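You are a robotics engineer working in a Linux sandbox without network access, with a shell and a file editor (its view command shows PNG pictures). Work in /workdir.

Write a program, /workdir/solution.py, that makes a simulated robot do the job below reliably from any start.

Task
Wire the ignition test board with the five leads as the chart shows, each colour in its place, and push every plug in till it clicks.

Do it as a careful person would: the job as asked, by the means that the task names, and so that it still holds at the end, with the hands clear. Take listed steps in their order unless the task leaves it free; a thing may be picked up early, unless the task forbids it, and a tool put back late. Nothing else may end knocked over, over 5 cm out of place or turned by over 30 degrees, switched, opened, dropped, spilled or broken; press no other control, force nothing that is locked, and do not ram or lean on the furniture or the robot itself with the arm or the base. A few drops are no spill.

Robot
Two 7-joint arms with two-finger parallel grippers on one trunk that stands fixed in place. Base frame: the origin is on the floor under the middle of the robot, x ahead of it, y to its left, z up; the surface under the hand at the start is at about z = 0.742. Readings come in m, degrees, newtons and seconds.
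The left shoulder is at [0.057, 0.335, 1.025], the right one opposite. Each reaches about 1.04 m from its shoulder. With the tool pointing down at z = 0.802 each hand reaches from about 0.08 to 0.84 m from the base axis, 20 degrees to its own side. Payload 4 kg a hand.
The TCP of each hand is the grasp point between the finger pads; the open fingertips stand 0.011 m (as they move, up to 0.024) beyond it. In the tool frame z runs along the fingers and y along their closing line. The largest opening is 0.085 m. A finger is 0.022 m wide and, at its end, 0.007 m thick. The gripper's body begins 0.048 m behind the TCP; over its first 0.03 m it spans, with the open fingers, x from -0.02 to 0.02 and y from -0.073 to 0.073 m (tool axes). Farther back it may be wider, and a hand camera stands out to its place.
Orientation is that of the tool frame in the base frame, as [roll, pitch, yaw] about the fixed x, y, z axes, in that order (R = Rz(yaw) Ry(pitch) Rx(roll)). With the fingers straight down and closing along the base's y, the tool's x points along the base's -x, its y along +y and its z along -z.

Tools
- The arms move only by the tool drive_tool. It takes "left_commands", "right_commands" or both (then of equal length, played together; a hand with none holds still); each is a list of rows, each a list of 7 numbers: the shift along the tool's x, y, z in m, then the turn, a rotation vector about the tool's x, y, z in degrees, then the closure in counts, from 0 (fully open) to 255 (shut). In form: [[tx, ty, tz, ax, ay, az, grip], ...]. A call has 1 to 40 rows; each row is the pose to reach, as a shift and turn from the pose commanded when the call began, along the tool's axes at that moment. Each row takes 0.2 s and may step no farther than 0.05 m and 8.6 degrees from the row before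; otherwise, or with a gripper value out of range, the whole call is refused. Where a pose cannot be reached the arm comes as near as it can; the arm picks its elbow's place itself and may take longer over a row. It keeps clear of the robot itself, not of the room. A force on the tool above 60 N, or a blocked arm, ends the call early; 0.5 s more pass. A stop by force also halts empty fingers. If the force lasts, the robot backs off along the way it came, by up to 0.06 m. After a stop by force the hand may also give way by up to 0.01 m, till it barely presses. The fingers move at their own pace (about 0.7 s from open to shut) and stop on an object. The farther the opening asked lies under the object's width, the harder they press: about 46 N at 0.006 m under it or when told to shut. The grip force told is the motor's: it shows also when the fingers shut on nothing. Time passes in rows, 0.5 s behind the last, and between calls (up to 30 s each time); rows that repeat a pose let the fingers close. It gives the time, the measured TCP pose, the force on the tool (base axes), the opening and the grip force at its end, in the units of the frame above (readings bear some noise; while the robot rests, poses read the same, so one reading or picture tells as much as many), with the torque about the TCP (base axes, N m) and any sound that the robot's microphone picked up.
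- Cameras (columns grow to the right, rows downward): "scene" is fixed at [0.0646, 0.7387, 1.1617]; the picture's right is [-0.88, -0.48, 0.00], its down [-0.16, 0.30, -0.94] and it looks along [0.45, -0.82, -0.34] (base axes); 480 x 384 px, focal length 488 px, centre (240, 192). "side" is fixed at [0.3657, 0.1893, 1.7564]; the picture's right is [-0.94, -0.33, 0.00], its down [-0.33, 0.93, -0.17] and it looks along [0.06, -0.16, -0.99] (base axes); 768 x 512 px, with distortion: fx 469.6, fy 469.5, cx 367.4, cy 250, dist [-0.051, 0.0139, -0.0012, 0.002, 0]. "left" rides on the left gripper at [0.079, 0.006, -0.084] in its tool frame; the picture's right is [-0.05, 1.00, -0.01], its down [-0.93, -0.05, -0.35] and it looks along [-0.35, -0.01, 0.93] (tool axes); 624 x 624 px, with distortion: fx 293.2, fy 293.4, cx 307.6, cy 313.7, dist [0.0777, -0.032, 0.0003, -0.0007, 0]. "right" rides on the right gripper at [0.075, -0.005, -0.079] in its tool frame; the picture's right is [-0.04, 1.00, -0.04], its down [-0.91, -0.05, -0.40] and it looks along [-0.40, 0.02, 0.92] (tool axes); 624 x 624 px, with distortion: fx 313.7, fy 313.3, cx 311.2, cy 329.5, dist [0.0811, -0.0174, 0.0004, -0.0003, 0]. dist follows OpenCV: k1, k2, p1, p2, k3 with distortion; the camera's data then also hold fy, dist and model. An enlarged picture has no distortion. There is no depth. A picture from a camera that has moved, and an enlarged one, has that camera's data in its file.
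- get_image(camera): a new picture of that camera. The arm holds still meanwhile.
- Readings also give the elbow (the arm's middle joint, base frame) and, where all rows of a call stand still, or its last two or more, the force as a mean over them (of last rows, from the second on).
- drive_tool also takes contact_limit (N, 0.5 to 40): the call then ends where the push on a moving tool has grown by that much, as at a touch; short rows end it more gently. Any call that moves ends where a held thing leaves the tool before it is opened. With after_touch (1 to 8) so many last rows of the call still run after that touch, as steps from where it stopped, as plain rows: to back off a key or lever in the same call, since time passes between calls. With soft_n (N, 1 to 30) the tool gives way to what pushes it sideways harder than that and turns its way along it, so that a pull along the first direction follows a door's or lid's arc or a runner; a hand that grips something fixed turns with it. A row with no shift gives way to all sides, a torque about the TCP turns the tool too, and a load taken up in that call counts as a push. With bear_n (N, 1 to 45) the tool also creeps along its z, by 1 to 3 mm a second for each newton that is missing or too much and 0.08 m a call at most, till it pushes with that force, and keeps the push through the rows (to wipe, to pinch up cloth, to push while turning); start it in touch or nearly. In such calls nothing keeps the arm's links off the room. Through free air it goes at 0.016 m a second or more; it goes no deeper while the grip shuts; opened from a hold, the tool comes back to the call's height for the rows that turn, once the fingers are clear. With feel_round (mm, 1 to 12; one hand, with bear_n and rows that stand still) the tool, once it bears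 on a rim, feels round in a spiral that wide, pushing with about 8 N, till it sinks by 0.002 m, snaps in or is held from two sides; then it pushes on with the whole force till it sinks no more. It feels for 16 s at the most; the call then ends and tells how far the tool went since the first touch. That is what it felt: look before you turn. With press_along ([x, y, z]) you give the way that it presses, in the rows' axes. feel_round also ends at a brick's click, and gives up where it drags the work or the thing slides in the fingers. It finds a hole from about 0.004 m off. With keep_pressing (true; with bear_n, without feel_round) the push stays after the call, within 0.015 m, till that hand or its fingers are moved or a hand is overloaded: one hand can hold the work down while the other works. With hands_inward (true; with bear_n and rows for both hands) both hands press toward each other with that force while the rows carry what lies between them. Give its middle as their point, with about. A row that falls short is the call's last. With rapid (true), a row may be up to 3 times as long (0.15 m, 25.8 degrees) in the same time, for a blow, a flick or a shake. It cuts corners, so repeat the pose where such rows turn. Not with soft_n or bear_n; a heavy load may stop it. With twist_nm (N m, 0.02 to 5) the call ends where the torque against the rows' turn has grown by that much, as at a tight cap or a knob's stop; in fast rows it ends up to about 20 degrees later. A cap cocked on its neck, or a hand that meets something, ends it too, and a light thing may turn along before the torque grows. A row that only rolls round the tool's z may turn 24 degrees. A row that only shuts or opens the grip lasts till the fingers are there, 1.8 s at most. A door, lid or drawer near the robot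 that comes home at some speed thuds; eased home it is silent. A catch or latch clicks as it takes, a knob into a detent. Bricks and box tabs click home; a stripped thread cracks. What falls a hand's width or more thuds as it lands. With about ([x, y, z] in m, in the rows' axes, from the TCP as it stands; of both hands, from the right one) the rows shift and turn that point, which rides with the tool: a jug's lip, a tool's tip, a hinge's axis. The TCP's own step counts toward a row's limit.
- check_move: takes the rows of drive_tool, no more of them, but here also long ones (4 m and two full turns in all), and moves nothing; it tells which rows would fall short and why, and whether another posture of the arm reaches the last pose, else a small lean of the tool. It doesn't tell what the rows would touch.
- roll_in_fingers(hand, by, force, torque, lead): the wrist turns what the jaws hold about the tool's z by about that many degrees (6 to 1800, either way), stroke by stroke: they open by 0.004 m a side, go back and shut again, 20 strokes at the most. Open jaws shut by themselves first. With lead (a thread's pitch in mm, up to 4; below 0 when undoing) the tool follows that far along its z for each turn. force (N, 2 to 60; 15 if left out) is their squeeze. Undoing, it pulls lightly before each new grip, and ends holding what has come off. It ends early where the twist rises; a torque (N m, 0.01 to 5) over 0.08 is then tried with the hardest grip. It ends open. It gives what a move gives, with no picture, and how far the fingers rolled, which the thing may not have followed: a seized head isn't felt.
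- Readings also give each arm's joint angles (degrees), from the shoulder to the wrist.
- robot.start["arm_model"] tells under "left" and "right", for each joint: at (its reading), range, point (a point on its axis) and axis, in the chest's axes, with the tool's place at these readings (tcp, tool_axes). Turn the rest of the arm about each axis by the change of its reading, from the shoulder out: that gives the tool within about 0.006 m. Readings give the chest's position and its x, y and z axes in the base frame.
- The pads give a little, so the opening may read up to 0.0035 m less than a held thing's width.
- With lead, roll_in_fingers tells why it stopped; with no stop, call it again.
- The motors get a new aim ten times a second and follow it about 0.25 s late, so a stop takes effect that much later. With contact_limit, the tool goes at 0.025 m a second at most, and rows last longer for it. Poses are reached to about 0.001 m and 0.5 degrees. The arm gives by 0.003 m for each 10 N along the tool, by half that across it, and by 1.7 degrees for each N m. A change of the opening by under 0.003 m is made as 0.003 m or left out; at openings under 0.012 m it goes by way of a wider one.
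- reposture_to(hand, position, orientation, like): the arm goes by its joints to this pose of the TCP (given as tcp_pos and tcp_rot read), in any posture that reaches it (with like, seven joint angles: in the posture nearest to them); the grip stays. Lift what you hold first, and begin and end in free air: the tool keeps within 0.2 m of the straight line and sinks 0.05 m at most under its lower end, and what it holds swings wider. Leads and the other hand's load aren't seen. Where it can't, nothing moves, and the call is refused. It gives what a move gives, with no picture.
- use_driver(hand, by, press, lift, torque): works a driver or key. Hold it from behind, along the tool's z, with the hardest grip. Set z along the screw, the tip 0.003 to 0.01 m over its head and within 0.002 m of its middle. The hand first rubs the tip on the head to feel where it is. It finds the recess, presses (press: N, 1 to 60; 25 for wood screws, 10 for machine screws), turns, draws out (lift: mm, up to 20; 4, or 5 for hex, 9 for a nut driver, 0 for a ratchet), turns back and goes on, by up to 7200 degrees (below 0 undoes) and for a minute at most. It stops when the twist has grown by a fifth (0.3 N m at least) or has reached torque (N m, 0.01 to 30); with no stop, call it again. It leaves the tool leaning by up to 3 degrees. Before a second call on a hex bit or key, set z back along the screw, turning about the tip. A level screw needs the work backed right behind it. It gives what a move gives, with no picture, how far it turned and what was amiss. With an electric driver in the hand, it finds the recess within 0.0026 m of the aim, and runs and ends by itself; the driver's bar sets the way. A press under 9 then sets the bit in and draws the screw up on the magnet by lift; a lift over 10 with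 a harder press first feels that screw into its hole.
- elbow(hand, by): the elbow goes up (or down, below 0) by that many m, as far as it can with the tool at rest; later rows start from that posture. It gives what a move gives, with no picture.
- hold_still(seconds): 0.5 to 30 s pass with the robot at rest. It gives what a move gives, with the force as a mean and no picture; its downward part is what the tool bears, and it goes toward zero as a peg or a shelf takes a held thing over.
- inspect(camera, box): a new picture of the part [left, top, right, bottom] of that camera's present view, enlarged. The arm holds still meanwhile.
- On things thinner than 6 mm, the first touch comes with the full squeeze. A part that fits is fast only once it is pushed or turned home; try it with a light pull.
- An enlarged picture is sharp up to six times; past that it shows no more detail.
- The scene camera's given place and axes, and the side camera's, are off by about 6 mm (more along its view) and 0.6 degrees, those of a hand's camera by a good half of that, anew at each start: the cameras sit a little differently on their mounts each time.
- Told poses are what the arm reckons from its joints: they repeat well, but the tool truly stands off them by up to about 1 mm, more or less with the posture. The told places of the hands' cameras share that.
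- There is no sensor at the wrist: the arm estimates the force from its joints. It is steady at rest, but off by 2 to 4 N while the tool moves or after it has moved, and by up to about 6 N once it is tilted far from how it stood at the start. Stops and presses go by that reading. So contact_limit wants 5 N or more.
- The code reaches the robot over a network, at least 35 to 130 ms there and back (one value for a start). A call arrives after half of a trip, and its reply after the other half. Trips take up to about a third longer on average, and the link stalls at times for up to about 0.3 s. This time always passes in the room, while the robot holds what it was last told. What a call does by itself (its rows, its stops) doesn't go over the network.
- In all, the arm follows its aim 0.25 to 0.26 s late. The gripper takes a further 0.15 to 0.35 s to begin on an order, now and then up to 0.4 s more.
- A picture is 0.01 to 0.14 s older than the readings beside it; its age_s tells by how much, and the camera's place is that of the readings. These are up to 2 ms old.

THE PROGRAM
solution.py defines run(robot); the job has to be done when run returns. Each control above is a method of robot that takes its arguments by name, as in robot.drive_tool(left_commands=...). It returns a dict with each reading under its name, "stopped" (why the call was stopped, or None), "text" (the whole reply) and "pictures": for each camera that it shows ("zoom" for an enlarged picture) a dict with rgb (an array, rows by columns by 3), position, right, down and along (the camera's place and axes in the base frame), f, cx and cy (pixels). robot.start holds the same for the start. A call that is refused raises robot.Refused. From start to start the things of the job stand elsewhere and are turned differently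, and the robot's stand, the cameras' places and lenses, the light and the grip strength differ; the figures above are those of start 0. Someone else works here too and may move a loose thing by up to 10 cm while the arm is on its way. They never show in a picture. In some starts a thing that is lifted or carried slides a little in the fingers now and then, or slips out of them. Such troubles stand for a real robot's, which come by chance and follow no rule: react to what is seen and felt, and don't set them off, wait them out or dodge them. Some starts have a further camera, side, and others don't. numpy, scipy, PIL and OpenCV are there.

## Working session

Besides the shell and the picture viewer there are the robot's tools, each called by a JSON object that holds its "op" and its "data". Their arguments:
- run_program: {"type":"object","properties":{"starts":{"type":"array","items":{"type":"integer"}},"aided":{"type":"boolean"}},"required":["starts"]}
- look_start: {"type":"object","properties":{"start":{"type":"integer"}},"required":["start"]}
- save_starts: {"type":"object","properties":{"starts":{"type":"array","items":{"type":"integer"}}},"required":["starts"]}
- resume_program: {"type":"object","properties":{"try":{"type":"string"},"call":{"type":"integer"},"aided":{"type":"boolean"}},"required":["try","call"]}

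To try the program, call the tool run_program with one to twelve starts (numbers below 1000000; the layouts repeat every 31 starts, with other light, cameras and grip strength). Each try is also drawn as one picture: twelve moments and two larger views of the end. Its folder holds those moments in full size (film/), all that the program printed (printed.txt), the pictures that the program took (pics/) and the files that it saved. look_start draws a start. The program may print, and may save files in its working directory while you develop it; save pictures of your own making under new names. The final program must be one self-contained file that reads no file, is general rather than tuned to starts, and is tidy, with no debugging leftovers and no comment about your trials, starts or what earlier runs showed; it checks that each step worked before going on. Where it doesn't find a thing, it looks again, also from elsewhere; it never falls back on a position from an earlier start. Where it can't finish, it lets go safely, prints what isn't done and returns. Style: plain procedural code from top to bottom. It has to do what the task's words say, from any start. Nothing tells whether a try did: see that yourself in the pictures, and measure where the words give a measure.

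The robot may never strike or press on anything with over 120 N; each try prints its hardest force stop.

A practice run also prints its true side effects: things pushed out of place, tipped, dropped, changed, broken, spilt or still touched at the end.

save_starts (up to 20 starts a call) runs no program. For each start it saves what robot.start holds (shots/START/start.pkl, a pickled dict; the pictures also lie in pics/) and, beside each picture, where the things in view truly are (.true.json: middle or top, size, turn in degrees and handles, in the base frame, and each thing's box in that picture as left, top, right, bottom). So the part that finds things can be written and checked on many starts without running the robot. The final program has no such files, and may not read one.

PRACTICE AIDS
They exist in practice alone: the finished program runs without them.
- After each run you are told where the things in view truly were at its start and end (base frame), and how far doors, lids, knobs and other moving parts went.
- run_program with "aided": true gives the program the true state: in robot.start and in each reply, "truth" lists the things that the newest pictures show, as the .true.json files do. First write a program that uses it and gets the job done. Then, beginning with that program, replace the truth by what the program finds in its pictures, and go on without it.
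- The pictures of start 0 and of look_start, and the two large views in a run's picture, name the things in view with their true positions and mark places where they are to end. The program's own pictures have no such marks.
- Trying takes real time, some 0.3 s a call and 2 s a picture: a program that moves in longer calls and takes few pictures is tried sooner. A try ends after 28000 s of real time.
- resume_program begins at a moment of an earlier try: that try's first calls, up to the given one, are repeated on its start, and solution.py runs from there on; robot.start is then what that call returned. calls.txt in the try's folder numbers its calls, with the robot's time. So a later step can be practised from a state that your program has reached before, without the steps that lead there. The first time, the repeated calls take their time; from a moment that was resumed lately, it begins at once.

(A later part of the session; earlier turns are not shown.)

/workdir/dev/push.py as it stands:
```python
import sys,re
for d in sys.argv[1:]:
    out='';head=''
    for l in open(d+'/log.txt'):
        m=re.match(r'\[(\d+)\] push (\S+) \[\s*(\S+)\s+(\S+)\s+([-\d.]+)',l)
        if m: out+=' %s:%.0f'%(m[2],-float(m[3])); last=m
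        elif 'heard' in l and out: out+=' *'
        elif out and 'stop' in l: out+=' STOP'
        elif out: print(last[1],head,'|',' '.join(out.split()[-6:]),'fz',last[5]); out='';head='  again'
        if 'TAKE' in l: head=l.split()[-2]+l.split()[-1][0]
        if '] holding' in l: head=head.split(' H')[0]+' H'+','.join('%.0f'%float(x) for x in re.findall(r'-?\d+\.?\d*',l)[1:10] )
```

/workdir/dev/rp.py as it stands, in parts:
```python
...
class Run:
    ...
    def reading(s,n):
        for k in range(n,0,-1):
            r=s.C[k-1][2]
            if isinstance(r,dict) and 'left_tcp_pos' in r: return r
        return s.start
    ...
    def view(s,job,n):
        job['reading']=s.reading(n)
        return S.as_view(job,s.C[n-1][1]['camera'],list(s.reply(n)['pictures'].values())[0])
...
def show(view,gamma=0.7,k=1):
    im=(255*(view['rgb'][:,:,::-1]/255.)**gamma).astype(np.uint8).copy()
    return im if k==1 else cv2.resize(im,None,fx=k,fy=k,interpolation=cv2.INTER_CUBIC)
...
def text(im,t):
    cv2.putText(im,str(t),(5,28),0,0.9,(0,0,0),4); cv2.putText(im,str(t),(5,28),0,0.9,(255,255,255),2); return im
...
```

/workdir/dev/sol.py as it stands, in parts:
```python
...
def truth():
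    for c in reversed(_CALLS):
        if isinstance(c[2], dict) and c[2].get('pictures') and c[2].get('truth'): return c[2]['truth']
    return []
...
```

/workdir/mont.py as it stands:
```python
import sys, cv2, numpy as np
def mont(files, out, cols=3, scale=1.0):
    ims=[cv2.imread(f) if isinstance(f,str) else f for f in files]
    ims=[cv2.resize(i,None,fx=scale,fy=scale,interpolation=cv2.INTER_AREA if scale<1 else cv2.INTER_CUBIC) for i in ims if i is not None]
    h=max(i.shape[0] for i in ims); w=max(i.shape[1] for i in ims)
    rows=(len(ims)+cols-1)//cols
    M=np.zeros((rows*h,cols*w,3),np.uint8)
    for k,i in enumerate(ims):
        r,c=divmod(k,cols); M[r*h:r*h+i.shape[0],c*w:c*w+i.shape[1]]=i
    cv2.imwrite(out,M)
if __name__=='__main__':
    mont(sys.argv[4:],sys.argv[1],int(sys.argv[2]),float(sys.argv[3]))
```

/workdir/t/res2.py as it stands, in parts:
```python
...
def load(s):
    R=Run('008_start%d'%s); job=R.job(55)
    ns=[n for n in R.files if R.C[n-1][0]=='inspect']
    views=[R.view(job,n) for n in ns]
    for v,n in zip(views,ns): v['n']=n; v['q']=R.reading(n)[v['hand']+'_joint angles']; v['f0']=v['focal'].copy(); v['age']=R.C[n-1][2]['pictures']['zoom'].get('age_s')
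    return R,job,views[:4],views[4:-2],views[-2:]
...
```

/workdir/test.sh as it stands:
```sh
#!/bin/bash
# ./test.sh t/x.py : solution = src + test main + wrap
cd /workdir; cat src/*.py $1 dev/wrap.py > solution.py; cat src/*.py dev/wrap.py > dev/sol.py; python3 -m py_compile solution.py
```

```bash
cd /workdir && cat src/30_board.py; cat dev/lg.sh dev/calls.py; cat t/lim.py
```

```text
# ---------------------------------------------------------------- the board and its chart
# A board is [x, y, z, yaw, size]: the foot of its middle socket, and the way plugs go in.

def from_board(board, local):
    """Base frame point of (into the board, to the left, up from the table)."""
    return board[:3] + np.asarray(local, float) @ frame(board[3]).T


def to_board(board, points):
    return (np.asarray(points) - board[:3]) @ frame(board[3])


def socket_points(board):
    return from_board(board, board[4] * np.array([[0, along, SOCKET_HEIGHT] for along in SOCKETS]))


def find_holes(view):
    """Pixels of small dark ovals that stand alone on a plain, pale ground."""
    grey = cv2.GaussianBlur(view["rgb"].astype(np.float32).mean(2), (0, 0), 0.7)
    ground = cv2.morphologyEx(grey, cv2.MORPH_CLOSE, np.ones((61, 61), np.uint8))
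    count, labels, stats, centres = cv2.connectedComponentsWithStats(
        (grey < 0.55 * ground).astype(np.uint8))
    circle = np.array([heading(a)[:2] for a in range(0, 360, 12)])
    holes = []
    for label in range(1, count):
        x, y, wide, high, area = stats[label]
        if area < 6 or max(wide, high) > 58 or area < 0.5 * wide * high:
            continue
        rows, columns = np.nonzero(labels[y:y + high, x:x + wide] == label)
        spread, axes = np.linalg.eigh(np.cov(columns, rows) + np.eye(2) / 12)
        radii = 2 * np.sqrt(spread)
        if radii[1] > 2.6 * radii[0] or area < 0.8 * np.pi * radii.prod():
            continue
        ring = np.vstack([centres[label] + circle * (radii * k + 2) @ axes.T for k in (1.4, 1.8)])
        around = pick_pixels(grey, ring, 0)
        pale = np.median(around)
        if around.min() < 0.8 * pale or pale < 0.7 * ground[y, x]:
            continue
        patch = np.s_[max(y - 2, 0):y + high + 2, max(x - 2, 0):x + wide + 2]
        weight = np.clip((0.75 - grey[patch] / pale) / 0.35, 0, 1)
        if weight.max() > 0.5:
            row, column = ndimage.center_of_mass(weight)
            holes.append([column + patch[1].start, row + patch[0].start])
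    return np.reshape(holes, (-1, 2))


def match_row(views, height, sockets, sizes):
    """Find the spacing of these sockets among the holes seen from one place, taken at a given height."""
    found = [(view, pixel) for view in views for pixel in find_holes(view)]
    least = max(0.6 * len(sockets), min(len(sockets), 4) - 0.6)
    if len(found) < least:
        return None
    spots = np.array([on_plane(view, pixel, height * UP, UP)[0, :2] for view, pixel in found])
    tree, best = cKDTree(spots), (least, None)
    for first, second in zip(sockets, sockets[len(sockets) // 2:]):
        steps = (spots[:, None] - spots[None]) / (SOCKETS[first] - SOCKETS[second])
        size = np.linalg.norm(steps, axis=2)
        for i, j in zip(*np.nonzero((size > sizes[0]) & (size < sizes[1]) & (steps[..., 1] > 0.5 * size))):
            middle = spots[j] - SOCKETS[second] * steps[i, j]
            miss = tree.query(middle + SOCKETS[sockets, None] * steps[i, j])[0]
            score = np.clip(1 - (miss / 0.006) ** 2, 0, 1).sum()
            if score > best[0]:
                best = score, np.r_[middle, height - SOCKET_HEIGHT * size[i, j], yaw_of(steps[i, j]) - 90, size[i, j]]
    return best[1]


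def match_holes(view, board, within):
    """The (view, pixel, socket) of each hole that lies where the board has a socket."""
    holes = find_holes(view)
    if not len(holes):
        return []
    spots = on_plane(view, holes, board[:3], heading(board[3]))
    miss, nearest = cKDTree(spots).query(socket_points(board))
    return [(view, holes[nearest[k]], k) for k in np.nonzero(miss < within)[0]]


def hole_errors(board, sightings):
    """By how many millimetres each sighting misses its socket."""
    points = socket_points(board)
    return np.concatenate([(project(view, points[k]) - pixel) * 1000 / pixels_per_metre(view, points[k])
                           for view, pixel, k in sightings])


def fit_board(board, sightings, spread):
    """The board that fits the sightings; spread is how far each of its numbers may be off."""
    fit = least_squares(lambda change: np.r_[hole_errors(board + change * spread, sightings) / 0.15, change],
                        np.zeros(5), loss="soft_l1", f_scale=3)
    return board + fit.x * spread


def survey(job):
    """Look for the row of free sockets from one place after another. Yields (board, views)."""
    free = [socket for socket in range(len(SOCKETS)) if socket not in job["seated"]]
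    height, sizes = ROUGH_TABLE_Z + SOCKET_HEIGHT, (0.75, 1.3)
    if "board" in job:
        height, sizes = socket_points(job["board"])[0, 2], job["board"][4] * np.array([0.98, 1.02])
    for x, y, z, yaw in ((0.38, 0.06, 0.22, 0), (0.46, -0.08, 0.24, 0), (0.46, 0.25, 0.24, 0),
                         (0.40, 0.10, 0.28, -20)):
        for hand, side in SIDES.items():
            rest(job, OTHER[hand])
            job["grip"][hand] = 0
            if travel(job, hand, (np.array([x, y * side, ROUGH_TABLE_Z + z]), tool_axes(yaw * side, 28))):
                views = [look(job, hand, [left, 190, left + 240, 430]) for left in (0, 192, 384)]
                board = match_row(views, height, free, sizes)
                if board is not None:
                    yield board, views


def measure_board(job, board, views):
    """Measure a roughly known board by seeing its sockets from many sides. False if they don't fit."""
    spread = np.array([0.03, 0.03, 0.01, 3, 0.05])
    if "board" in job:
        board, spread[[2, 4]] = np.r_[board[:2], job["table"], board[3], job["board"][4]], 0
    sightings = [seen for view in views for seen in match_holes(view, board, 0.008)]
    for hand in sorted(SIDES, key=lambda hand: is_at(job, hand, rest_pose(hand))):
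        rest(job, OTHER[hand])
        job["grip"][hand] = 0
        arrived = False
        for tilt, back, left, height in ((15, 0.12, 0.06, 0.16), (-5, 0.04, 0.12, 0.16), (15, 0.09, 0.19, 0.09)):
            left = 0.015 + left * SIDES[hand]
            pose = within_reach(job, hand, (from_board(board, [-back, left, height]), tool_axes(board[3], tilt)))
            arrived = move(job, hand, [pose]) if arrived else travel(job, hand, pose)
            views.append(look_at(job, hand, from_board(board, [0, left, SOCKET_HEIGHT]), 0.11))
            sightings += match_holes(views[-1], board, 0.014)
            board = fit_board(board, sightings, spread) if sightings else board
    sightings = [seen for view in views for seen in match_holes(view, board, 0.004) if seen[2] not in job["seated"]]
    if (len({id(view) for view, _, _ in sightings}) < (2 if "board" in job else 4)
            or len({socket for _, _, socket in sightings}) < 0.65 * (len(SOCKETS) - len(job["seated"]))):
        return False
    board = fit_board(board, sightings, spread)
    log('board', board, 'err', hole_errors(board, sightings).std(), len(sightings))  #DEV
    if hole_errors(board, sightings).std() > 1.2:
        return False
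    job["board"], job["table"] = board, board[2]
    return True


def find_board(job):
    """Look for the board where it last stood, then all over the table."""
    job["board_in_doubt"] = False
    if "board" in job and measure_board(job, job["board"], []):
        return True
    return any(measure_board(job, board, views) for board, views in survey(job))


def chart_dots(view):
    """The chart's row of terminals in a picture, as pixels from the board's left to its right."""
    bright = cv2.GaussianBlur(view["rgb"].max(2).astype(np.float32), (0, 0), 0.7)
    paper = cv2.morphologyEx(bright, cv2.MORPH_CLOSE, np.ones((41, 41), np.uint8))
    dark = cv2.morphologyEx((bright < 0.42 * paper).astype(np.uint8), cv2.MORPH_OPEN, disc(7))
    _, _, stats, dots = cv2.connectedComponentsWithStats(dark)
    wide, high, area = stats[:, 2:].T
    keep = (area > 0.6 * wide * high) & (np.maximum(wide, high) < np.minimum(1.7 * np.minimum(wide, high), 35))
    dots, area = dots[keep], area[keep]
    for i in range(len(dots)):
        for j in np.nonzero(dots[:, 0] > dots[i, 0] + 150)[0]:
            along = (dots[j] - dots[i]) / np.linalg.norm(dots[j] - dots[i])
            in_row = np.abs((dots - dots[i]) @ [-along[1], along[0]]) < 3
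            in_row &= np.abs(np.log(area / np.sqrt(area[i] * area[j]))) < 0.6
            if in_row.sum() == len(SOCKETS):
                return dots[in_row][np.argsort(-dots[in_row, 0])], np.sqrt(area[in_row].mean() / np.pi)
    return None, 0


def read_chart(job):
    """The two sockets of each colour, from the lines that leave the chart's terminals."""
    board = job["board"]
    hand = "left" if board[1] > 0 else "right"
    rest(job, OTHER[hand])
    for back, left, radius in ((0.02, 0.04, 0.24), (0.05, 0.0, 0.32), (0.0, 0.09, 0.27)):
        pose = from_board(board, [-back, left, 0.31]), tool_axes(board[3], 40)
        if not travel(job, hand, within_reach(job, hand, pose)):
            continue
        view = look_at(job, hand, from_board(board, [0.23, left, 0.16]), radius)
        dots, size = chart_dots(view)
        if dots is None:
            continue
        along = (dots[0] - dots[-1]) / np.linalg.norm(dots[0] - dots[-1])
        below = np.array([along[1], -along[0]])
        patch = np.array([a * along + b * below for a in np.linspace(-1.6, 1.6, 25) for b in (1.8, 2.3, 2.8)])
        ends = {colour: [] for colour in COLOURS}
        for socket, dot in enumerate(dots):
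            rgb = np.stack([pick_pixels(view["rgb"][..., k], dot + size * patch, 0) for k in range(3)], -1)
            paper = np.median(rgb[np.argsort(rgb.min(1))[-20:]], axis=0) + 1
            hue, saturation, value = cv2.cvtColor((rgb / paper).astype(np.float32)[None], cv2.COLOR_RGB2HSV)[0].T
            line = (saturation > 0.45) & (value > 0.35)
            if line.sum() >= 6:
                ends[COLOURS[np.bincount(nearest_colour(hue[line])).argmax()]].append(socket)
        if all(len(sockets) == 2 for sockets in ends.values()):
            return ends
    return None
#!/bin/bash
# dev/lg.sh RUN from to  (call numbers)
awk -v a=${2:-0} -v b=${3:-99999} '{n=substr($1,2)+0} n>=a && n<=b' /workdir/runs/$1/log.txt | grep -v "] push \|] truth${4:+\\|$4}" | sed "s/array(//g; s/np.float64//g; s/  */ /g; s/stopped in row//; s/the force on the tool changed by as much.*/limit/; s/'//g; s/\(\.[0-9][0-9][0-9]\)[0-9]*/\1/g; s/\([1-9][0-9]*\.[0-9]\)[0-9]*/\1/g" | cut -c1-170
import sys,pickle,numpy as np
from scipy.spatial.transform import Rotation
d=sys.argv[1]; a,b=int(sys.argv[2]),int(sys.argv[3]); mode=sys.argv[4] if len(sys.argv)>4 else 'f'
st,C=pickle.load(open(d+'/calls.pkl','rb'))
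for i,(n,kw,r,*_) in enumerate(C,1):
    if not a<=i<=b: continue
    if n in('drive_tool','reposture_to') and isinstance(r,dict):
        for h in ('left','right'):
            if h+'_commands' in kw or kw.get('hand')==h:
                e=r[h+'_tcp_rot']
                print(i,n[:3],h[0],r[h+'_tcp_pos'],'yaw %.0f tilt %.0f'%((e[2]+360)%360-180,e[1]),np.round(r[h+'_joint angles']).astype(int) if mode=='q' else (r[h+'_contact_force'],r[h+'_width']),'STOP' if r['stopped'] else '',r.get('heard',''))
    elif mode!='q': print(i,n,kw.get('camera',''))


_work = work_on
def work_on(job, colour):
    _DBG['n'] = _DBG.get('n', 0) + 1
    if _DBG['n'] > LIMIT: raise StopIteration
    _work(job, colour)
_wire = wire
def wire(job):
    try: _wire(job)
    except StopIteration: log('LIMIT')
LIMIT = 26
```

```bash
cd /workdir && dev/lg.sh 021_start7 78 112 | cut -c1-260; python3 dev/calls.py runs/021_start7 84 104
```

```text
[79] held [-3.4 0.054 21.7] lean 9.5 was [-1.8 0. 21.8] 9.0 support 0.837
[85] socket [6, 7, 8, 9, 10, 8, 8] [ 0.882 0.982 -0.521 0.006 0. ] 0.182
[85] slid 0.000 0.846 8.9
[89] stop  11 (left hand): limit
[90] holding [-0.275 0.322 -1.4 ] [ -6.8 0.123 -20.2] [ -6.8 0.339 -20.7 ]
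[92] entered 0.007 [-0.7 0.6 -2.6]
[92] holding [-0.275 0.322 -1.3 ] [ -6.8 0.123 -20.2] [ -6.7 0.431 -20.6 ]
84 dri r [0.5672, -0.1158, 0.7816] yaw 4 tilt 9 ([1.0, 3.5, -2.6], 0.0115)  
85 inspect right
86 dri r [0.5757, -0.1164, 0.7816] yaw 4 tilt 9 ([-0.1, 1.3, -2.4], 0.0115)  
87 check_move 
88 dri l [0.6236, 0.0059, 0.8361] yaw -30 tilt 14 ([0.5, -0.1, -0.2], 0.0)  
89 dri l [0.6241, 0.0057, 0.8212] yaw -30 tilt 14 ([-0.3, 0.2, 0.5], 0.0) STOP 
90 dri l [0.6172, 0.0055, 0.8005] yaw -30 tilt 14 ([-0.3, 0.3, -1.4], 0.0)  
91 dri r [0.5761, -0.1166, 0.782] yaw 4 tilt 9 ([-0.6, 1.7, 1.2], 0.0115)  
92 dri r [0.5868, -0.1159, 0.781] yaw 4 tilt 9 ([-1.3, 2.3, -1.4], 0.0115)  
93 dri r [0.5898, -0.1158, 0.7818] yaw 4 tilt 9 ([1.0, 2.1, -0.8], 0.0115)  
94 dri r [0.5918, -0.1158, 0.7815] yaw 4 tilt 10 ([-0.3, 1.0, -2.7], 0.0115)  
95 dri r [0.595, -0.1151, 0.782] yaw 4 tilt 10 ([-1.1, 3.3, -2.7], 0.0115)  
96 dri r [0.5979, -0.115, 0.7822] yaw 4 tilt 11 ([-0.8, 3.1, -2.3], 0.0115)  
97 dri l [0.624, 0.0057, 0.8315] yaw -30 tilt 14 ([-0.6, -0.7, -1.1], 0.0)  
98 check_move 
99 dri l [0.4387, 0.4193, 1.0221] yaw 0 tilt 0 ([0.1, 0.2, -0.5], 0.0)  
100 inspect right
101 dri r [0.5978, -0.115, 0.7822] yaw 4 tilt 11 ([1.0, 2.4, -0.4], 0.0221)  
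102 dri r [0.5866, -0.1161, 0.8415] yaw 4 tilt 11 ([-0.7, 3.3, -0.9], 0.0221)  
103 check_move 
104 dri r [0.4867, -0.0371, 0.8928] yaw 4 tilt 15 ([0.8, -0.2, -1.0], 0.0853)  
```

```bash
cd /workdir && cat dev/moved.py; python3 dev/moved.py runs/021_start7 | head -30; python3 - <<'E'
import pickle
st,C=pickle.load(open('runs/021_start7/calls.pkl','rb'))
for i in (88,89,90):
    n,kw,r,*_=C[i-1]
    print(i,{k:(v if not k.endswith('commands') else len(v)) for k,v in kw.items()}); print(r['text'][:1200])
E
ls runs/021_start7/pics | sed -n 1,60p | tr '\n' ' '
```

```text
import sys,pickle,glob,numpy as np
for d in sys.argv[1:]:
    try: st,C=pickle.load(open(d+'/calls.pkl','rb'))
    except Exception: continue
    last={};out=[]
    first=next((i for i,c in enumerate(C) if c[0]=='drive_tool' and any(k.endswith('commands') and v[-1][6]==255 for k,v in c[1].items())),len(C))
    for i,r in enumerate([st]+[c[2] for c in C]):
        if not isinstance(r,dict) or not r.get('pictures'): continue
        for t in r.get('truth') or []:
            n=t['name']
            if 'plug' in n or ('lead' in n and i>first) or 'centre' not in t: continue
            if n in last and np.linalg.norm(np.subtract(t['centre'],last[n]))>0.006: out.append('%d %s %.0f'%(i,n,1000*np.linalg.norm(np.subtract(t['centre'],last[n]))))
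            last[n]=t['centre']
    print(d[5:],len(C),out[:6])
021_start7 1222 ['100 ignition test board 88']
88 {'left_commands': 17}
time: 133.9
left_tcp_pos: [0.6236, 0.0059, 0.8361]
left_tcp_rot: [-179.6, 14.3, 149.9]
left_contact_force: [0.5, -0.1, -0.2]
left_torque: [0.08, -0.13, 0.17]
left_width: 0.0
left_grasp_force: 69.1
left_joint angles: [3.9, 60.9, -57.0, 74.4, -120.5, -58.8, -36.2]
left_elbow: [0.425, 0.3131, 1.2339]
right_tcp_pos: [0.5757, -0.1165, 0.7818]
right_tcp_rot: [179.8, 9.4, -175.6]
right_contact_force: [0.0, 1.5, -1.6]
right_torque: [-0.22, -0.08, -0.16]
right_width: 0.0115
right_grasp_force: 88.3
right_joint angles: [-3.1, 56.7, -49.0, 91.5, -120.0, -51.1, -64.4]
right_elbow: [0.4079, -0.357, 1.2601]
left joints allow a turn about the tool's z of: [210.0, -170.0]
chest position: [0.0001, -0.0, 1.0248]
chest axes: [[1.0, 0.0, 0.0], [0.0, 1.0, 0.0], [0.0, 0.0, 1.0]]
89 {'left_commands': 11, 'contact_limit': 6}
time: 136.7
left_tcp_pos: [0.6241, 0.0057, 0.8212]
left_tcp_rot: [-179.6, 14.3, 149.8]
left_contact_force: [-0.3, 0.2, 0.5]
left_torque: [0.1, -0.12, 0.09]
left_width: 0.0
left_grasp_force: 69.2
left_joint angles: [4.2, 62.0, -56.1, 74.9, -119.7, -57.4, -36.9]
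left_elbow: [0.4279, 0.3111, 1.227]
right_tcp_pos: [0.5757, -0.1165, 0.7818]
right_tcp_rot: [179.8, 9.4, -175.6]
right_contact_force: [0.5, 1.3, -1.7]
right_torque: [-0.23, -0.01, -0.15]
right_width: 0.0115
right_grasp_force: 87.9
right_joint angles: [-3.1, 56.7, -49.0, 91.5, -120.0, -51.1, -64.4]
right_elbow: [0.4079, -0.357, 1.2601]
left joints allow a turn about the tool's z of: [220.0, -170.0]
chest position: [0.0001, -0.0, 1.0248]
chest axes: [[1.0, 0.0, 0.0], [0.0, 1.0, 0.0], [0.0, 0.0, 1.0]]
stopped in row 11 (left hand): the force on the tool changed by as much as was asked; the commanded pose now lies on the row's line, as far along as the tool got
90 {'left_commands': 6}
time: 138.6
left_tcp_pos: [0.6172, 0.0055, 0.8005]
left_tcp_rot: [-179.9, 14.3, 149.9]
left_contact_force: [-0.3, 0.3, -1.4]
left_torque: [-0.03, -0.11, 0.04]
left_width: 0.0
left_grasp_force: 69.4
left_joint angles: [4.6, 62.7, -54.5, 77.3, -118.0, -54.8, -39.6]
left_elbow: [0.431, 0.3081, 1.222]
right_tcp_pos: [0.5757, -0.1165, 0.7818]
right_tcp_rot: [179.8, 9.4, -175.6]
right_contact_force: [0.9, 1.8, 1.3]
right_torque: [-0.17, 0.15, -0.16]
right_width: 0.0115
right_grasp_force: 87.7
right_joint angles: [-3.1, 56.7, -49.0, 91.5, -120.0, -51.1, -64.4]
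right_elbow: [0.4079, -0.357, 1.2601]
left joints allow a turn about the tool's z of: [220.0, -170.0]
chest position: [0.0001, -0.0, 1.0248]
chest axes: [[1.0, 0.0, 0.0], [0.0, 1.0, 0.0], [0.0, 0.0, 1.0]]
000_left.json 000_left.png 000_right.json 000_right.png 000_scene.json 000_scene.png 000_side.json 000_side.png 001_left.json 001_left.png 002_right.json 002_right.png 007_zoom.json 007_zoom.png 008_zoom.json 008_zoom.png 009_zoom.json 009_zoom.png 010_zoom.json 010_zoom.png 016_zoom.json 016_zoom.png 017_zoom.json 017_zoom.png 018_zoom.json 018_zoom.png 021_zoom.json 021_zoom.png 023_zoom.json 023_zoom.png 025_zoom.json 025_zoom.png 031_zoom.json 031_zoom.png 033_zoom.json 033_zoom.png 036_zoom.json 036_zoom.png 042_zoom.json 042_zoom.png 047_left.json 047_left.png 048_right.json 048_right.png 071_left.json 071_left.png 072_right.json 072_right.png 078_zoom.json 078_zoom.png 080_zoom.json 080_zoom.png 082_zoom.json 082_zoom.png 086_zoom.json 086_zoom.png 095_zoom.json 095_zoom.png 097_zoom.json 097_zoom.png 
```

```bash
cd /workdir && cat dev/rp.py dev/wrap.py dev/resume.py; python3 dev/push.py runs/021_start7;  python3 dev/push.py runs/021_start8
```

```text
import pickle,glob,os,sys,types,cv2,numpy as np
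sys.path.insert(0,'/workdir'); sys.path.insert(0,'/workdir/dev')
import sol as S
from mont import mont
np.set_printoptions(precision=4,suppress=True,linewidth=200)
class Refused(Exception): pass
class Run:
    def __init__(s,d):
        s.d=d if d.startswith('runs') else 'runs/'+d
        s.start,s.C=pickle.load(open(s.d+'/calls.pkl','rb'))
        f=[x for x in sorted(glob.glob(s.d+'/pics/*.png'),key=lambda x:int(os.path.basename(x).split('_')[0])) if not os.path.basename(x).startswith('000')]
        pc=[i+1 for i,c in enumerate(s.C) if isinstance(c[2],dict) and c[2].get('pictures')]
        s.files=dict(zip(pc,f[len(f)-len(pc):])); s.i=0; s.Refused=Refused
    def reply(s,n):
        r=s.C[n-1][2]
        if isinstance(r,str): raise Refused(r)
        r=dict(r)
        if n in s.files: r['pictures']={k:dict(p,rgb=cv2.imread(s.files[n])[:,:,::-1].copy()) for k,p in r['pictures'].items()}
        return r
    def __getattr__(s,name):
        def call(**kw):
            s.i+=1; assert s.C[s.i-1][0]==name,(s.i,name,s.C[s.i-1][0]); return s.reply(s.i)
        return call
    def reading(s,n):
        for k in range(n,0,-1):
            r=s.C[k-1][2]
            if isinstance(r,dict) and 'left_tcp_pos' in r: return r
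        return s.start
    def job(s,n):
        """job state as recorded at call n"""
        s.i=0; job=S.begin(s)
        for k in range(n,0,-1):
            if len(s.C[k-1])>3: job.update(pickle.loads(s.C[k-1][3])); break
        job['reading']=s.reading(n); s.i=n
        return job
    def view(s,job,n):
        job['reading']=s.reading(n)
        return S.as_view(job,s.C[n-1][1]['camera'],list(s.reply(n)['pictures'].values())[0])
    def truth(s,n): return s.C[n-1][2].get('truth',[])
def show(view,gamma=0.7,k=1):
    im=(255*(view['rgb'][:,:,::-1]/255.)**gamma).astype(np.uint8).copy()
    return im if k==1 else cv2.resize(im,None,fx=k,fy=k,interpolation=cv2.INTER_CUBIC)
def dots(im,px,col=(255,0,255),r=1,k=1):
    for p in np.reshape(px,(-1,2)):
        if abs(p).max()<5000: cv2.circle(im,(int(round((p[0]+.5)*k-.5)),int(round((p[1]+.5)*k-.5))),r,col,-1 if r<3 else 1)
    return im
def text(im,t):
    cv2.putText(im,str(t),(5,28),0,0.9,(0,0,0),4); cv2.putText(im,str(t),(5,28),0,0.9,(255,255,255),2); return im
def plug_over(im,job,view,pose,col=(255,0,255)):
    pts,_,_=S.outline(view,pose,S.plug_parts(job['board'][4])); return dots(im,S.project(view,S.from_plug(pose,pts)),col)
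def plane(view,o,a,b,ra,rb,res,grid=0.005):
    A,B=np.meshgrid(np.arange(ra[0],ra[1],res),np.arange(rb[0],rb[1],res))
    uv=S.project(view,np.array(o)+A[...,None]*np.array(a)+B[...,None]*np.array(b)).astype(np.float32)
    im=cv2.remap(show(view),uv[...,0],uv[...,1],cv2.INTER_CUBIC)
    if grid:
        ov=im.copy()
        for k in range(int(np.ceil(ra[0]/grid)),int(ra[1]/grid)+1):
            x=int(round((k*grid-ra[0])/res)); cv2.line(ov,(x,0),(x,im.shape[0]),(0,0,255) if k==0 else (0,255,255),1); cv2.putText(im,str(round(k*grid*1000)),(x-8,12),0,.4,(255,0,0),1)
        for k in range(int(np.ceil(rb[0]/grid)),int(rb[1]/grid)+1):
            y=int(round((k*grid-rb[0])/res)); cv2.line(ov,(0,y),(im.shape[1],y),(0,0,255) if k==0 else (0,255,255),1); cv2.putText(im,str(round(k*grid*1000)),(0,y+4),0,.4,(255,0,0),1)
        im=cv2.addWeighted(im,.7,ov,.3,0)
    return im
def top(view,board,res=0.0011,z=0.006):
    return plane(view,S.from_board(board,[0,0,z]),-S.heading(board[3]+90),-S.heading(board[3]),(-0.42,0.36),(-0.03,0.36),res,0)
def tops(R,job,n,res=0.0011):
    a,b=[top(R.view(job,k),job['board'],res) for k in (n,n+1)]
    w=a.shape[1]//2; a[:,w:]=b[:,w:]; return text(a,n)
def overviews(R): return [n for n in R.files if n>2 and R.C[n-1][0]=='get_image' and n<len(R.C) and R.C[n][0]=='get_image']


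import pickle, time, types, traceback
_LOG = []
_CALLS = []
_DBG = {}
def log(*a):
    with np.printoptions(precision=4, suppress=True, linewidth=200):
        _LOG.append('[%d] ' % len(_CALLS) + ' '.join('%.4f' % x if isinstance(x, (float, np.floating)) else str(x) for x in a))
def truth():
    for c in reversed(_CALLS):
        if isinstance(c[2], dict) and c[2].get('pictures') and c[2].get('truth'): return c[2]['truth']
    return []
def _strip(r):
    return {k: ({c: {a: b for a, b in p.items() if a != 'rgb'} for c, p in v.items()} if k == 'pictures' else v) for k, v in r.items()}
_run = run
def run(robot):
    def wrapped(name):
        def call(**kw):
            try:
                r = getattr(robot, name)(**kw)
            except robot.Refused as e:
                _CALLS.append((name, kw, 'refused ' + str(e))); log('REFUSED', name, str(e)[:200]); raise
            snap = pickle.dumps({k: v for k, v in _DBG.get('job', {}).items() if k not in ('robot', 'reading', 'camera', 'scene', 'pads')})
            _CALLS.append((name, kw, _strip(r), snap))
            if r.get('stopped'): log('stop', r['stopped'][:110])
            if r.get('heard'): log('heard', r['heard'])
            if name == 'check_move' and 'fall short' in r['text']: log(r['text'][:200])
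            return r
        return call
    proxy = types.SimpleNamespace(start=robot.start, Refused=robot.Refused, **{n: wrapped(n) for n in ('drive_tool', 'get_image', 'inspect', 'check_move', 'reposture_to', 'hold_still', 'elbow')})
    t0 = time.process_time()
    try:
        _run(proxy)
    except Exception:
        log(traceback.format_exc()); raise
    finally:
        log('cpu', time.process_time() - t0)
        if not _DBG.get('replay'):
            open('log.txt', 'w').write('\n'.join(_LOG) + '\n')
            pickle.dump((_strip(robot.start), _CALLS), open('calls.pkl', 'wb'))
"""dev/resume.py t/x.py RUN:CALL ... : solution = src + embedded job states (picked by time) + test + wrap"""
import sys,pickle,base64,zlib,os
sys.path.insert(0,'dev')
os.system('cat src/*.py dev/wrap.py > dev/sol.py')
from rp import *
states={}
for a in sys.argv[2:]:
    d,n=a.split(':'); R=Run(d); job=R.job(int(n))
    t=job['reading']['time']; key=(t,tuple(job['reading']['left_tcp_pos']),tuple(job['reading']['right_tcp_pos']))
    nxt=pickle.loads(R.C[int(n)][3]); job.update(nxt)
    for k in ('robot','reading'): job.pop(k)
    for v in job['camera'].values(): v['rgb']=np.zeros_like(v['rgb'])
    states[key]=job
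blob=base64.b64encode(zlib.compress(pickle.dumps(states))).decode()
open('/tmp/emb.py','w').write('''

def resumed(robot):
    import pickle,base64,zlib
    states=pickle.loads(zlib.decompress(base64.b64decode(%r)))
    s=robot.start
    key=min(states,key=lambda k:np.abs(np.subtract(k[1]+k[2],s['left_tcp_pos']+s['right_tcp_pos'])).sum())
    job=dict(states[key],robot=robot,reading=s); _DBG['job']=job
    log('resumed',key,s['time'],s['left_tcp_pos'],s['right_tcp_pos'])
    return job
'''%blob+open(sys.argv[1]).read())
os.system('./test.sh /tmp/emb.py')
96 8r H-0,0,-1,-7,0,-20,-7,0,-21 | 7.4:1 10.4:-2 12.6:-0 15.9:0 19.0:0 fz -3.5
203 8r H-1,-1,-0,-2,0,0,-2,0,0 | 9.2:11 10.0:16 11.0:19 13.1:19 17.3:18 19.4:18 fz 5.2
254   again H-0,-1,-1,-2,1,0,-2,1,0 | 11.7:0 11.7:7 11.6:14 * 12.6:22 fz 6.5
311 10r H-1,-1,1,-2,1,-0,-2,1,-0 | 8.6:13 9.1:17 10.3:20 11.5:26 * 14.7:23 fz 3.9
375 7r H-1,-1,-1,-21,-0,-32,-6,-2,1 | 6.4:9 7.1:14 7.7:18 9.4:21 * 11.6:19 fz 4.1
473 6r H21,-1,29,-24,0,-30,-2,0,0 | 8.2:12 8.2:16 10.0:18 9.9:26 * 14.4:22 fz 5.6
551 5l H20,1,29,-21,3,-32,-4,-0,0 | 8.0:18 9.3:19 9.6:23 10.0:25 * 13.6:25 fz 4.5
684 9r H1,-1,-1,-2,-0,0,-2,-0,0 | 11.9:27 12.2:27 12.6:28 12.9:30 * 13.0:30 fz 10.7
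744 0l H1,1,-1,-4,-1,0,-4,-1,0 | 8.6:11 8.9:14 12.1:13 14.1:16 17.2:16 20.3:14 fz 2.
810   again H1,2,1,-4,-1,0,-4,-1,0 | 8.6:10 8.6:14 10.3:16 13.3:16 15.6:16 18.2:15 fz 4.
872   again H3,3,-2,-4,-1,0,-4,-1,0 | 7.0:14 8.6:15 11.3:15 13.7:17 15.9:18 18.9:16 fz 5.6
935   again H0,3,-1,-4,-1,-0,-4,-1,-0 | 8.8:14 9.5:16 12.9:14 15.8:15 18.0:16 20.4:18 fz 4.
1006   again H2,1,-1,-5,-1,-0,-5,-1,-0 | 11.8:39 11.9:42 12.2:44 12.2:43 15.6:44 15.9:44 fz 12.6
1065 2l H-0,3,-2,-2,-0,0,-2,-0,0 | 7.5:12 8.6:15 8.6:18 9.9:20 * 12.8:21 fz 4.7
1130 1l H-0,1,-2,-4,-0,0,-4,-0,0 | 8.6:15 9.9:18 9.9:23 11.9:22 * 14.7:22 fz 5.2
1196 3l H21,1,29,-21,4,-31,-4,-0,-0 | 8.6:19 10.1:21 10.3:25 10.7:28 * 14.3:27 fz 7.2
109 8r H5,2,7,-21,2,-32,-4,1,0 | 7.7:13 8.1:17 10.1:18 13.3:18 15.4:18 18.3:18 fz 6.8
165   again H6,0,7,-20,1,-32,-3,0,1 | 9.4:12 9.4:17 11.0:18 13.8:18 15.9:20 19.5:16 fz 1.8
220   again H2,1,5,-21,1,-32,-4,-0,0 | 9.5:11 9.8:15 12.4:15 14.4:17 17.3:18 20.0:17 fz 3.5
274   again H3,1,6,-21,1,-32,-4,0,0 | 9.8:13 9.8:18 13.2:19 15.9:17 17.7:19 20.8:16 fz 1.1
333   again H4,0,6,-21,0,-32,-4,-0,0 | 10.1:12 10.1:16 11.6:18 15.0:17 17.2:19 19.7:18 fz 5.1
442 10r H-1,1,2,-2,1,0,-2,1,0 | 7.5:7 8.2:10 10.8:9 13.4:9 16.4:9 18.9:11 fz 1.3
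499   again H17,0,29,-24,0,-29,-4,1,-0 | 9.2:9 9.2:14 9.9:18 11.8:18 * 14.3:18 fz 5.1
557 2l H24,1,36,-21,-1,-30,-2,-0,0 | 7.2:11 7.9:15 8.1:18 9.9:20 * 12.3:18 fz 4.9
616 0l H22,0,34,-21,0,-32,-2,-1,0 | 8.8:17 9.1:20 10.1:23 10.5:27 * 14.4:24 fz 5.6
679 3l H23,0,37,-21,-0,-31,-2,-0,0 | 9.7:23 10.3:24 10.9:30 11.3:34 * 15.0:33 fz 6.4
737 1l H23,1,36,-20,-1,-30,-1,-1,0 | 8.0:12 8.4:16 9.1:20 12.1:19 * 14.4:19 fz 2.1
806 5l H3,-1,11,-9,-0,-19,-4,-1,-10 | 8.6:15 9.1:19 10.5:20 12.9:21 * 14.6:22 fz 5.3
951 9r H0,1,1,-3,1,0,-3,1,0 | 7.7:9 9.9:10 12.2:9 15.3:10 17.0:11 20.3:10 fz 1.9
998   again H-2,2,2,-3,1,0,-3,1,0 | 17.1:0 17.1:5 17.1:11 19.7:11 fz 3.5
1062   again H18,-0,29,-24,-0,-29,-3,1,0 | 9.1:24 9.4:29 10.3:31 13.0:32 15.5:30 18.9:31 fz 4.8
1119   again H-1,1,1,-3,1,0,-3,1,0 | 11.9:0 12.0:5 12.1:11 14.0:13 15.8:13 19.7:12 fz 1.9
1178   again H-2,1,1,-3,1,0,-3,1,0 | 10.8:6 10.8:12 13.1:13 15.2:14 17.9:13 20.6:14 fz 2.6
1316 7r H22,0,33,-24,1,-30,-2,1,0 | 8.0:18 9.1:21 9.5:24 9.9:30 * 14.0:27 fz 5.8
1379 6r H21,1,34,-24,2,-29,-2,1,1 | 8.1:11 9.3:13 9.5:16 11.2:18 * 14.1:19 fz 6.9
```

```bash
cd /workdir && cat src/*.py dev/wrap.py > dev/sol.py && python3 - <<'E'
import sys; sys.path.insert(0,'dev')
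from rp import *
R=Run('021_start7')
for n in sorted(R.files):
    if 70<n<260:
        for t in R.truth(n):
            if 'board' in t['name']: print(n,R.reading(n)['time'],t.get('centre'),t.get('yaw'),t.get('tilt'))
job=R.job(85)
ims=[text(show(R.view(job,n)),n) for n in (81,85,100)]
cv2.imwrite('v/a.png',np.hstack([cv2.resize(i,(600,600)) for i in ims]))
E
dev/lg.sh 021_start7 190 205; python3 dev/calls.py runs/021_start7 192 204; dev/lg.sh 021_start8 85 112;  python3 dev/calls.py runs/021_start8 90 110
```

```text
72 101.4 [0.66, 0.047, 0.809] -85.0 0
79 122.5 [0.66, 0.047, 0.809] -85.0 0
81 124.4 [0.66, 0.047, 0.809] -85.0 0
83 126.5 [0.66, 0.047, 0.809] -85.0 0
85 127.6 [0.66, 0.047, 0.809] -85.0 0
100 151.3 [0.748, 0.038, 0.809] -69.0 0
107 158.1 [0.748, 0.038, 0.809] -69.0 0
114 166.7 [0.748, 0.038, 0.809] -69.0 0
116 168.0 [0.748, 0.038, 0.809] -69.0 0
126 174.8 [0.748, 0.038, 0.809] -69.0 0
128 176.0 [0.748, 0.038, 0.809] -69.0 0
130 177.5 [0.748, 0.038, 0.809] -69.0 0
135 184.2 [0.748, 0.038, 0.809] -69.0 0
137 186.0 [0.748, 0.038, 0.809] -69.0 0
139 188.4 [0.748, 0.038, 0.809] -69.0 0
148 202.1 [0.748, 0.038, 0.809] -69.0 0
153 206.9 [0.748, 0.038, 0.809] -69.0 0
154 206.9 [0.748, 0.038, 0.809] -69.0 0
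161 215.3 [0.748, 0.038, 0.809] -69.0 0
166 220.3 [0.748, 0.038, 0.809] -69.0 0
175 237.8 [0.748, 0.038, 0.809] -69.0 0
177 239.9 [0.748, 0.038, 0.809] -69.0 0
179 242.0 [0.748, 0.038, 0.809] -69.0 0
181 243.1 [0.748, 0.038, 0.809] -69.0 0
209 281.1 [0.751, 0.039, 0.809] -68.0 0
214 286.7 [0.751, 0.039, 0.809] -68.0 0
216 288.4 [0.751, 0.039, 0.809] -68.0 0
218 290.0 [0.751, 0.039, 0.809] -68.0 0
223 297.9 [0.751, 0.039, 0.809] -68.0 0
225 299.9 [0.751, 0.039, 0.809] -68.0 0
227 301.4 [0.751, 0.039, 0.809] -68.0 0
234 310.9 [0.751, 0.039, 0.809] -68.0 0
[193] entered 0.005 [-5.8 -2.2 2.2]
[195] stop  4 (left hand): the arm was blocked (hand on something outside); the commanded pose is now the m
[195] holding [-0.672 -0.920 -0.3 ] [-2.1 0.281 0.3 ] [-2.1 0.281 0.3 ]
192 dri r [0.7156, -0.1426, 0.7797] yaw 21 tilt 9 ([-0.7, 2.9, -0.8], 0.0115)  
193 dri r [0.7241, -0.1392, 0.7793] yaw 21 tilt 8 ([-6.5, 0.7, 1.4], 0.0115)  
194 dri l [0.7239, -0.0105, 0.8214] yaw -27 tilt 16 ([10.4, 3.7, 19.6], 0.0)  
195 dri l [0.723, -0.0108, 0.8215] yaw -27 tilt 17 ([-0.3, -1.1, -0.3], 0.0) STOP 
196 dri r [0.7243, -0.1391, 0.7795] yaw 21 tilt 8 ([-7.3, 0.9, 1.2], 0.0115)  
197 dri r [0.7266, -0.1381, 0.7793] yaw 21 tilt 8 ([-6.6, -1.0, -2.0], 0.0115)  
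198 dri r [0.7275, -0.138, 0.779] yaw 21 tilt 9 ([-11.0, -1.6, 1.0], 0.0115)  
199 dri r [0.7283, -0.1374, 0.779] yaw 21 tilt 8 ([-15.0, -3.6, 3.4], 0.0115)  
200 dri r [0.7291, -0.1372, 0.7791] yaw 21 tilt 9 ([-17.2, -6.2, 2.4], 0.0115)  
201 dri r [0.7312, -0.1366, 0.7792] yaw 21 tilt 8 ([-17.4, -6.2, 3.8], 0.0115)  
202 dri r [0.7352, -0.1356, 0.7788] yaw 21 tilt 9 ([-17.3, -4.6, 2.1], 0.0115)  
203 dri r [0.7371, -0.1351, 0.7788] yaw 21 tilt 9 ([-16.3, -5.7, 4.4], 0.0115)  
204 dri r [0.7368, -0.1352, 0.7783] yaw 21 tilt 10 ([-5.7, -0.6, -0.3], 0.0115)  
[85] socket [6, 7, 8, 9, 10, 8, 8] [0.006 0.297 0.180 0.071 0. ] 0.225
[85] slid 0.000 0.884 8.5
[89] stop  11 (left hand): limit
[92] holding [ 9.5 0.711 35. ] [-12.9 2.4 -27.8] [-1.0 0.370 0.6 ]
[96] stop  8 (right hand): limit
[96] entered 0.004 [-0.5 -1.3 2.7]
[100] holding [4.5 1.8 7.2 ] [-20.8 1.8 -31.7] [-3.5 0.551 0.4 ]
90 dri l [0.5709, -0.0802, 0.8391] yaw -39 tilt 15 ([3.9, 3.1, 26.0], 0.0)  
91 dri l [0.5705, -0.0799, 0.8395] yaw -39 tilt 16 ([9.1, -1.2, 32.5], 0.0)  
92 dri l [0.5704, -0.0799, 0.8395] yaw -39 tilt 16 ([9.6, -0.5, 35.0], 0.0)  
93 dri r [0.5037, -0.1905, 0.7987] yaw -7 tilt 10 ([0.9, 1.3, -0.7], 0.0117)  
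94 dri r [0.5038, -0.1889, 0.7989] yaw -7 tilt 10 ([1.0, 1.4, -0.9], 0.0117)  
95 dri r [0.504, -0.1903, 0.798] yaw -7 tilt 10 ([0.9, 1.7, -1.0], 0.0117)  
96 dri r [0.5111, -0.1908, 0.7983] yaw -7 tilt 10 ([0.4, 0.4, 1.7], 0.0117) STOP 
97 dri l [0.5695, -0.0795, 0.8394] yaw -39 tilt 17 ([4.8, 1.0, 7.3], 0.0)  
98 dri l [0.5687, -0.0796, 0.8391] yaw -39 tilt 17 ([4.6, 0.8, 6.8], 0.0)  
99 dri l [0.5679, -0.0794, 0.8393] yaw -39 tilt 17 ([4.8, 1.3, 7.1], 0.0)  
100 dri l [0.5679, -0.0794, 0.8393] yaw -39 tilt 17 ([4.8, 1.3, 7.2], 0.0)  
101 dri r [0.5111, -0.1908, 0.7985] yaw -7 tilt 10 ([-2.7, -0.3, 2.3], 0.0117)  
102 dri r [0.5123, -0.1911, 0.7982] yaw -7 tilt 10 ([-6.2, 0.8, 3.2], 0.0117)  
103 dri r [0.5138, -0.1912, 0.7984] yaw -7 tilt 10 ([-8.7, -0.5, 4.5], 0.0117)  
104 dri r [0.5142, -0.1912, 0.7982] yaw -7 tilt 10 ([-12.6, -0.7, 4.8], 0.0117)  
105 dri r [0.5147, -0.1913, 0.7984] yaw -7 tilt 10 ([-16.8, 0.4, 6.6], 0.0117)  
106 dri r [0.5166, -0.1919, 0.7984] yaw -7 tilt 10 ([-17.6, 0.7, 5.8], 0.0117)  
107 dri r [0.5195, -0.1925, 0.7981] yaw -7 tilt 11 ([-17.2, 0.3, 5.5], 0.0117)  
108 dri r [0.5216, -0.1929, 0.7981] yaw -7 tilt 11 ([-17.8, -0.6, 6.2], 0.0117)  
109 dri r [0.5244, -0.1935, 0.798] yaw -7 tilt 11 ([-18.0, -0.1, 5.8], 0.0117)  
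110 dri r [0.5243, -0.1936, 0.7978] yaw -7 tilt 11 ([-8.4, -0.5, 2.9], 0.0117)  
```

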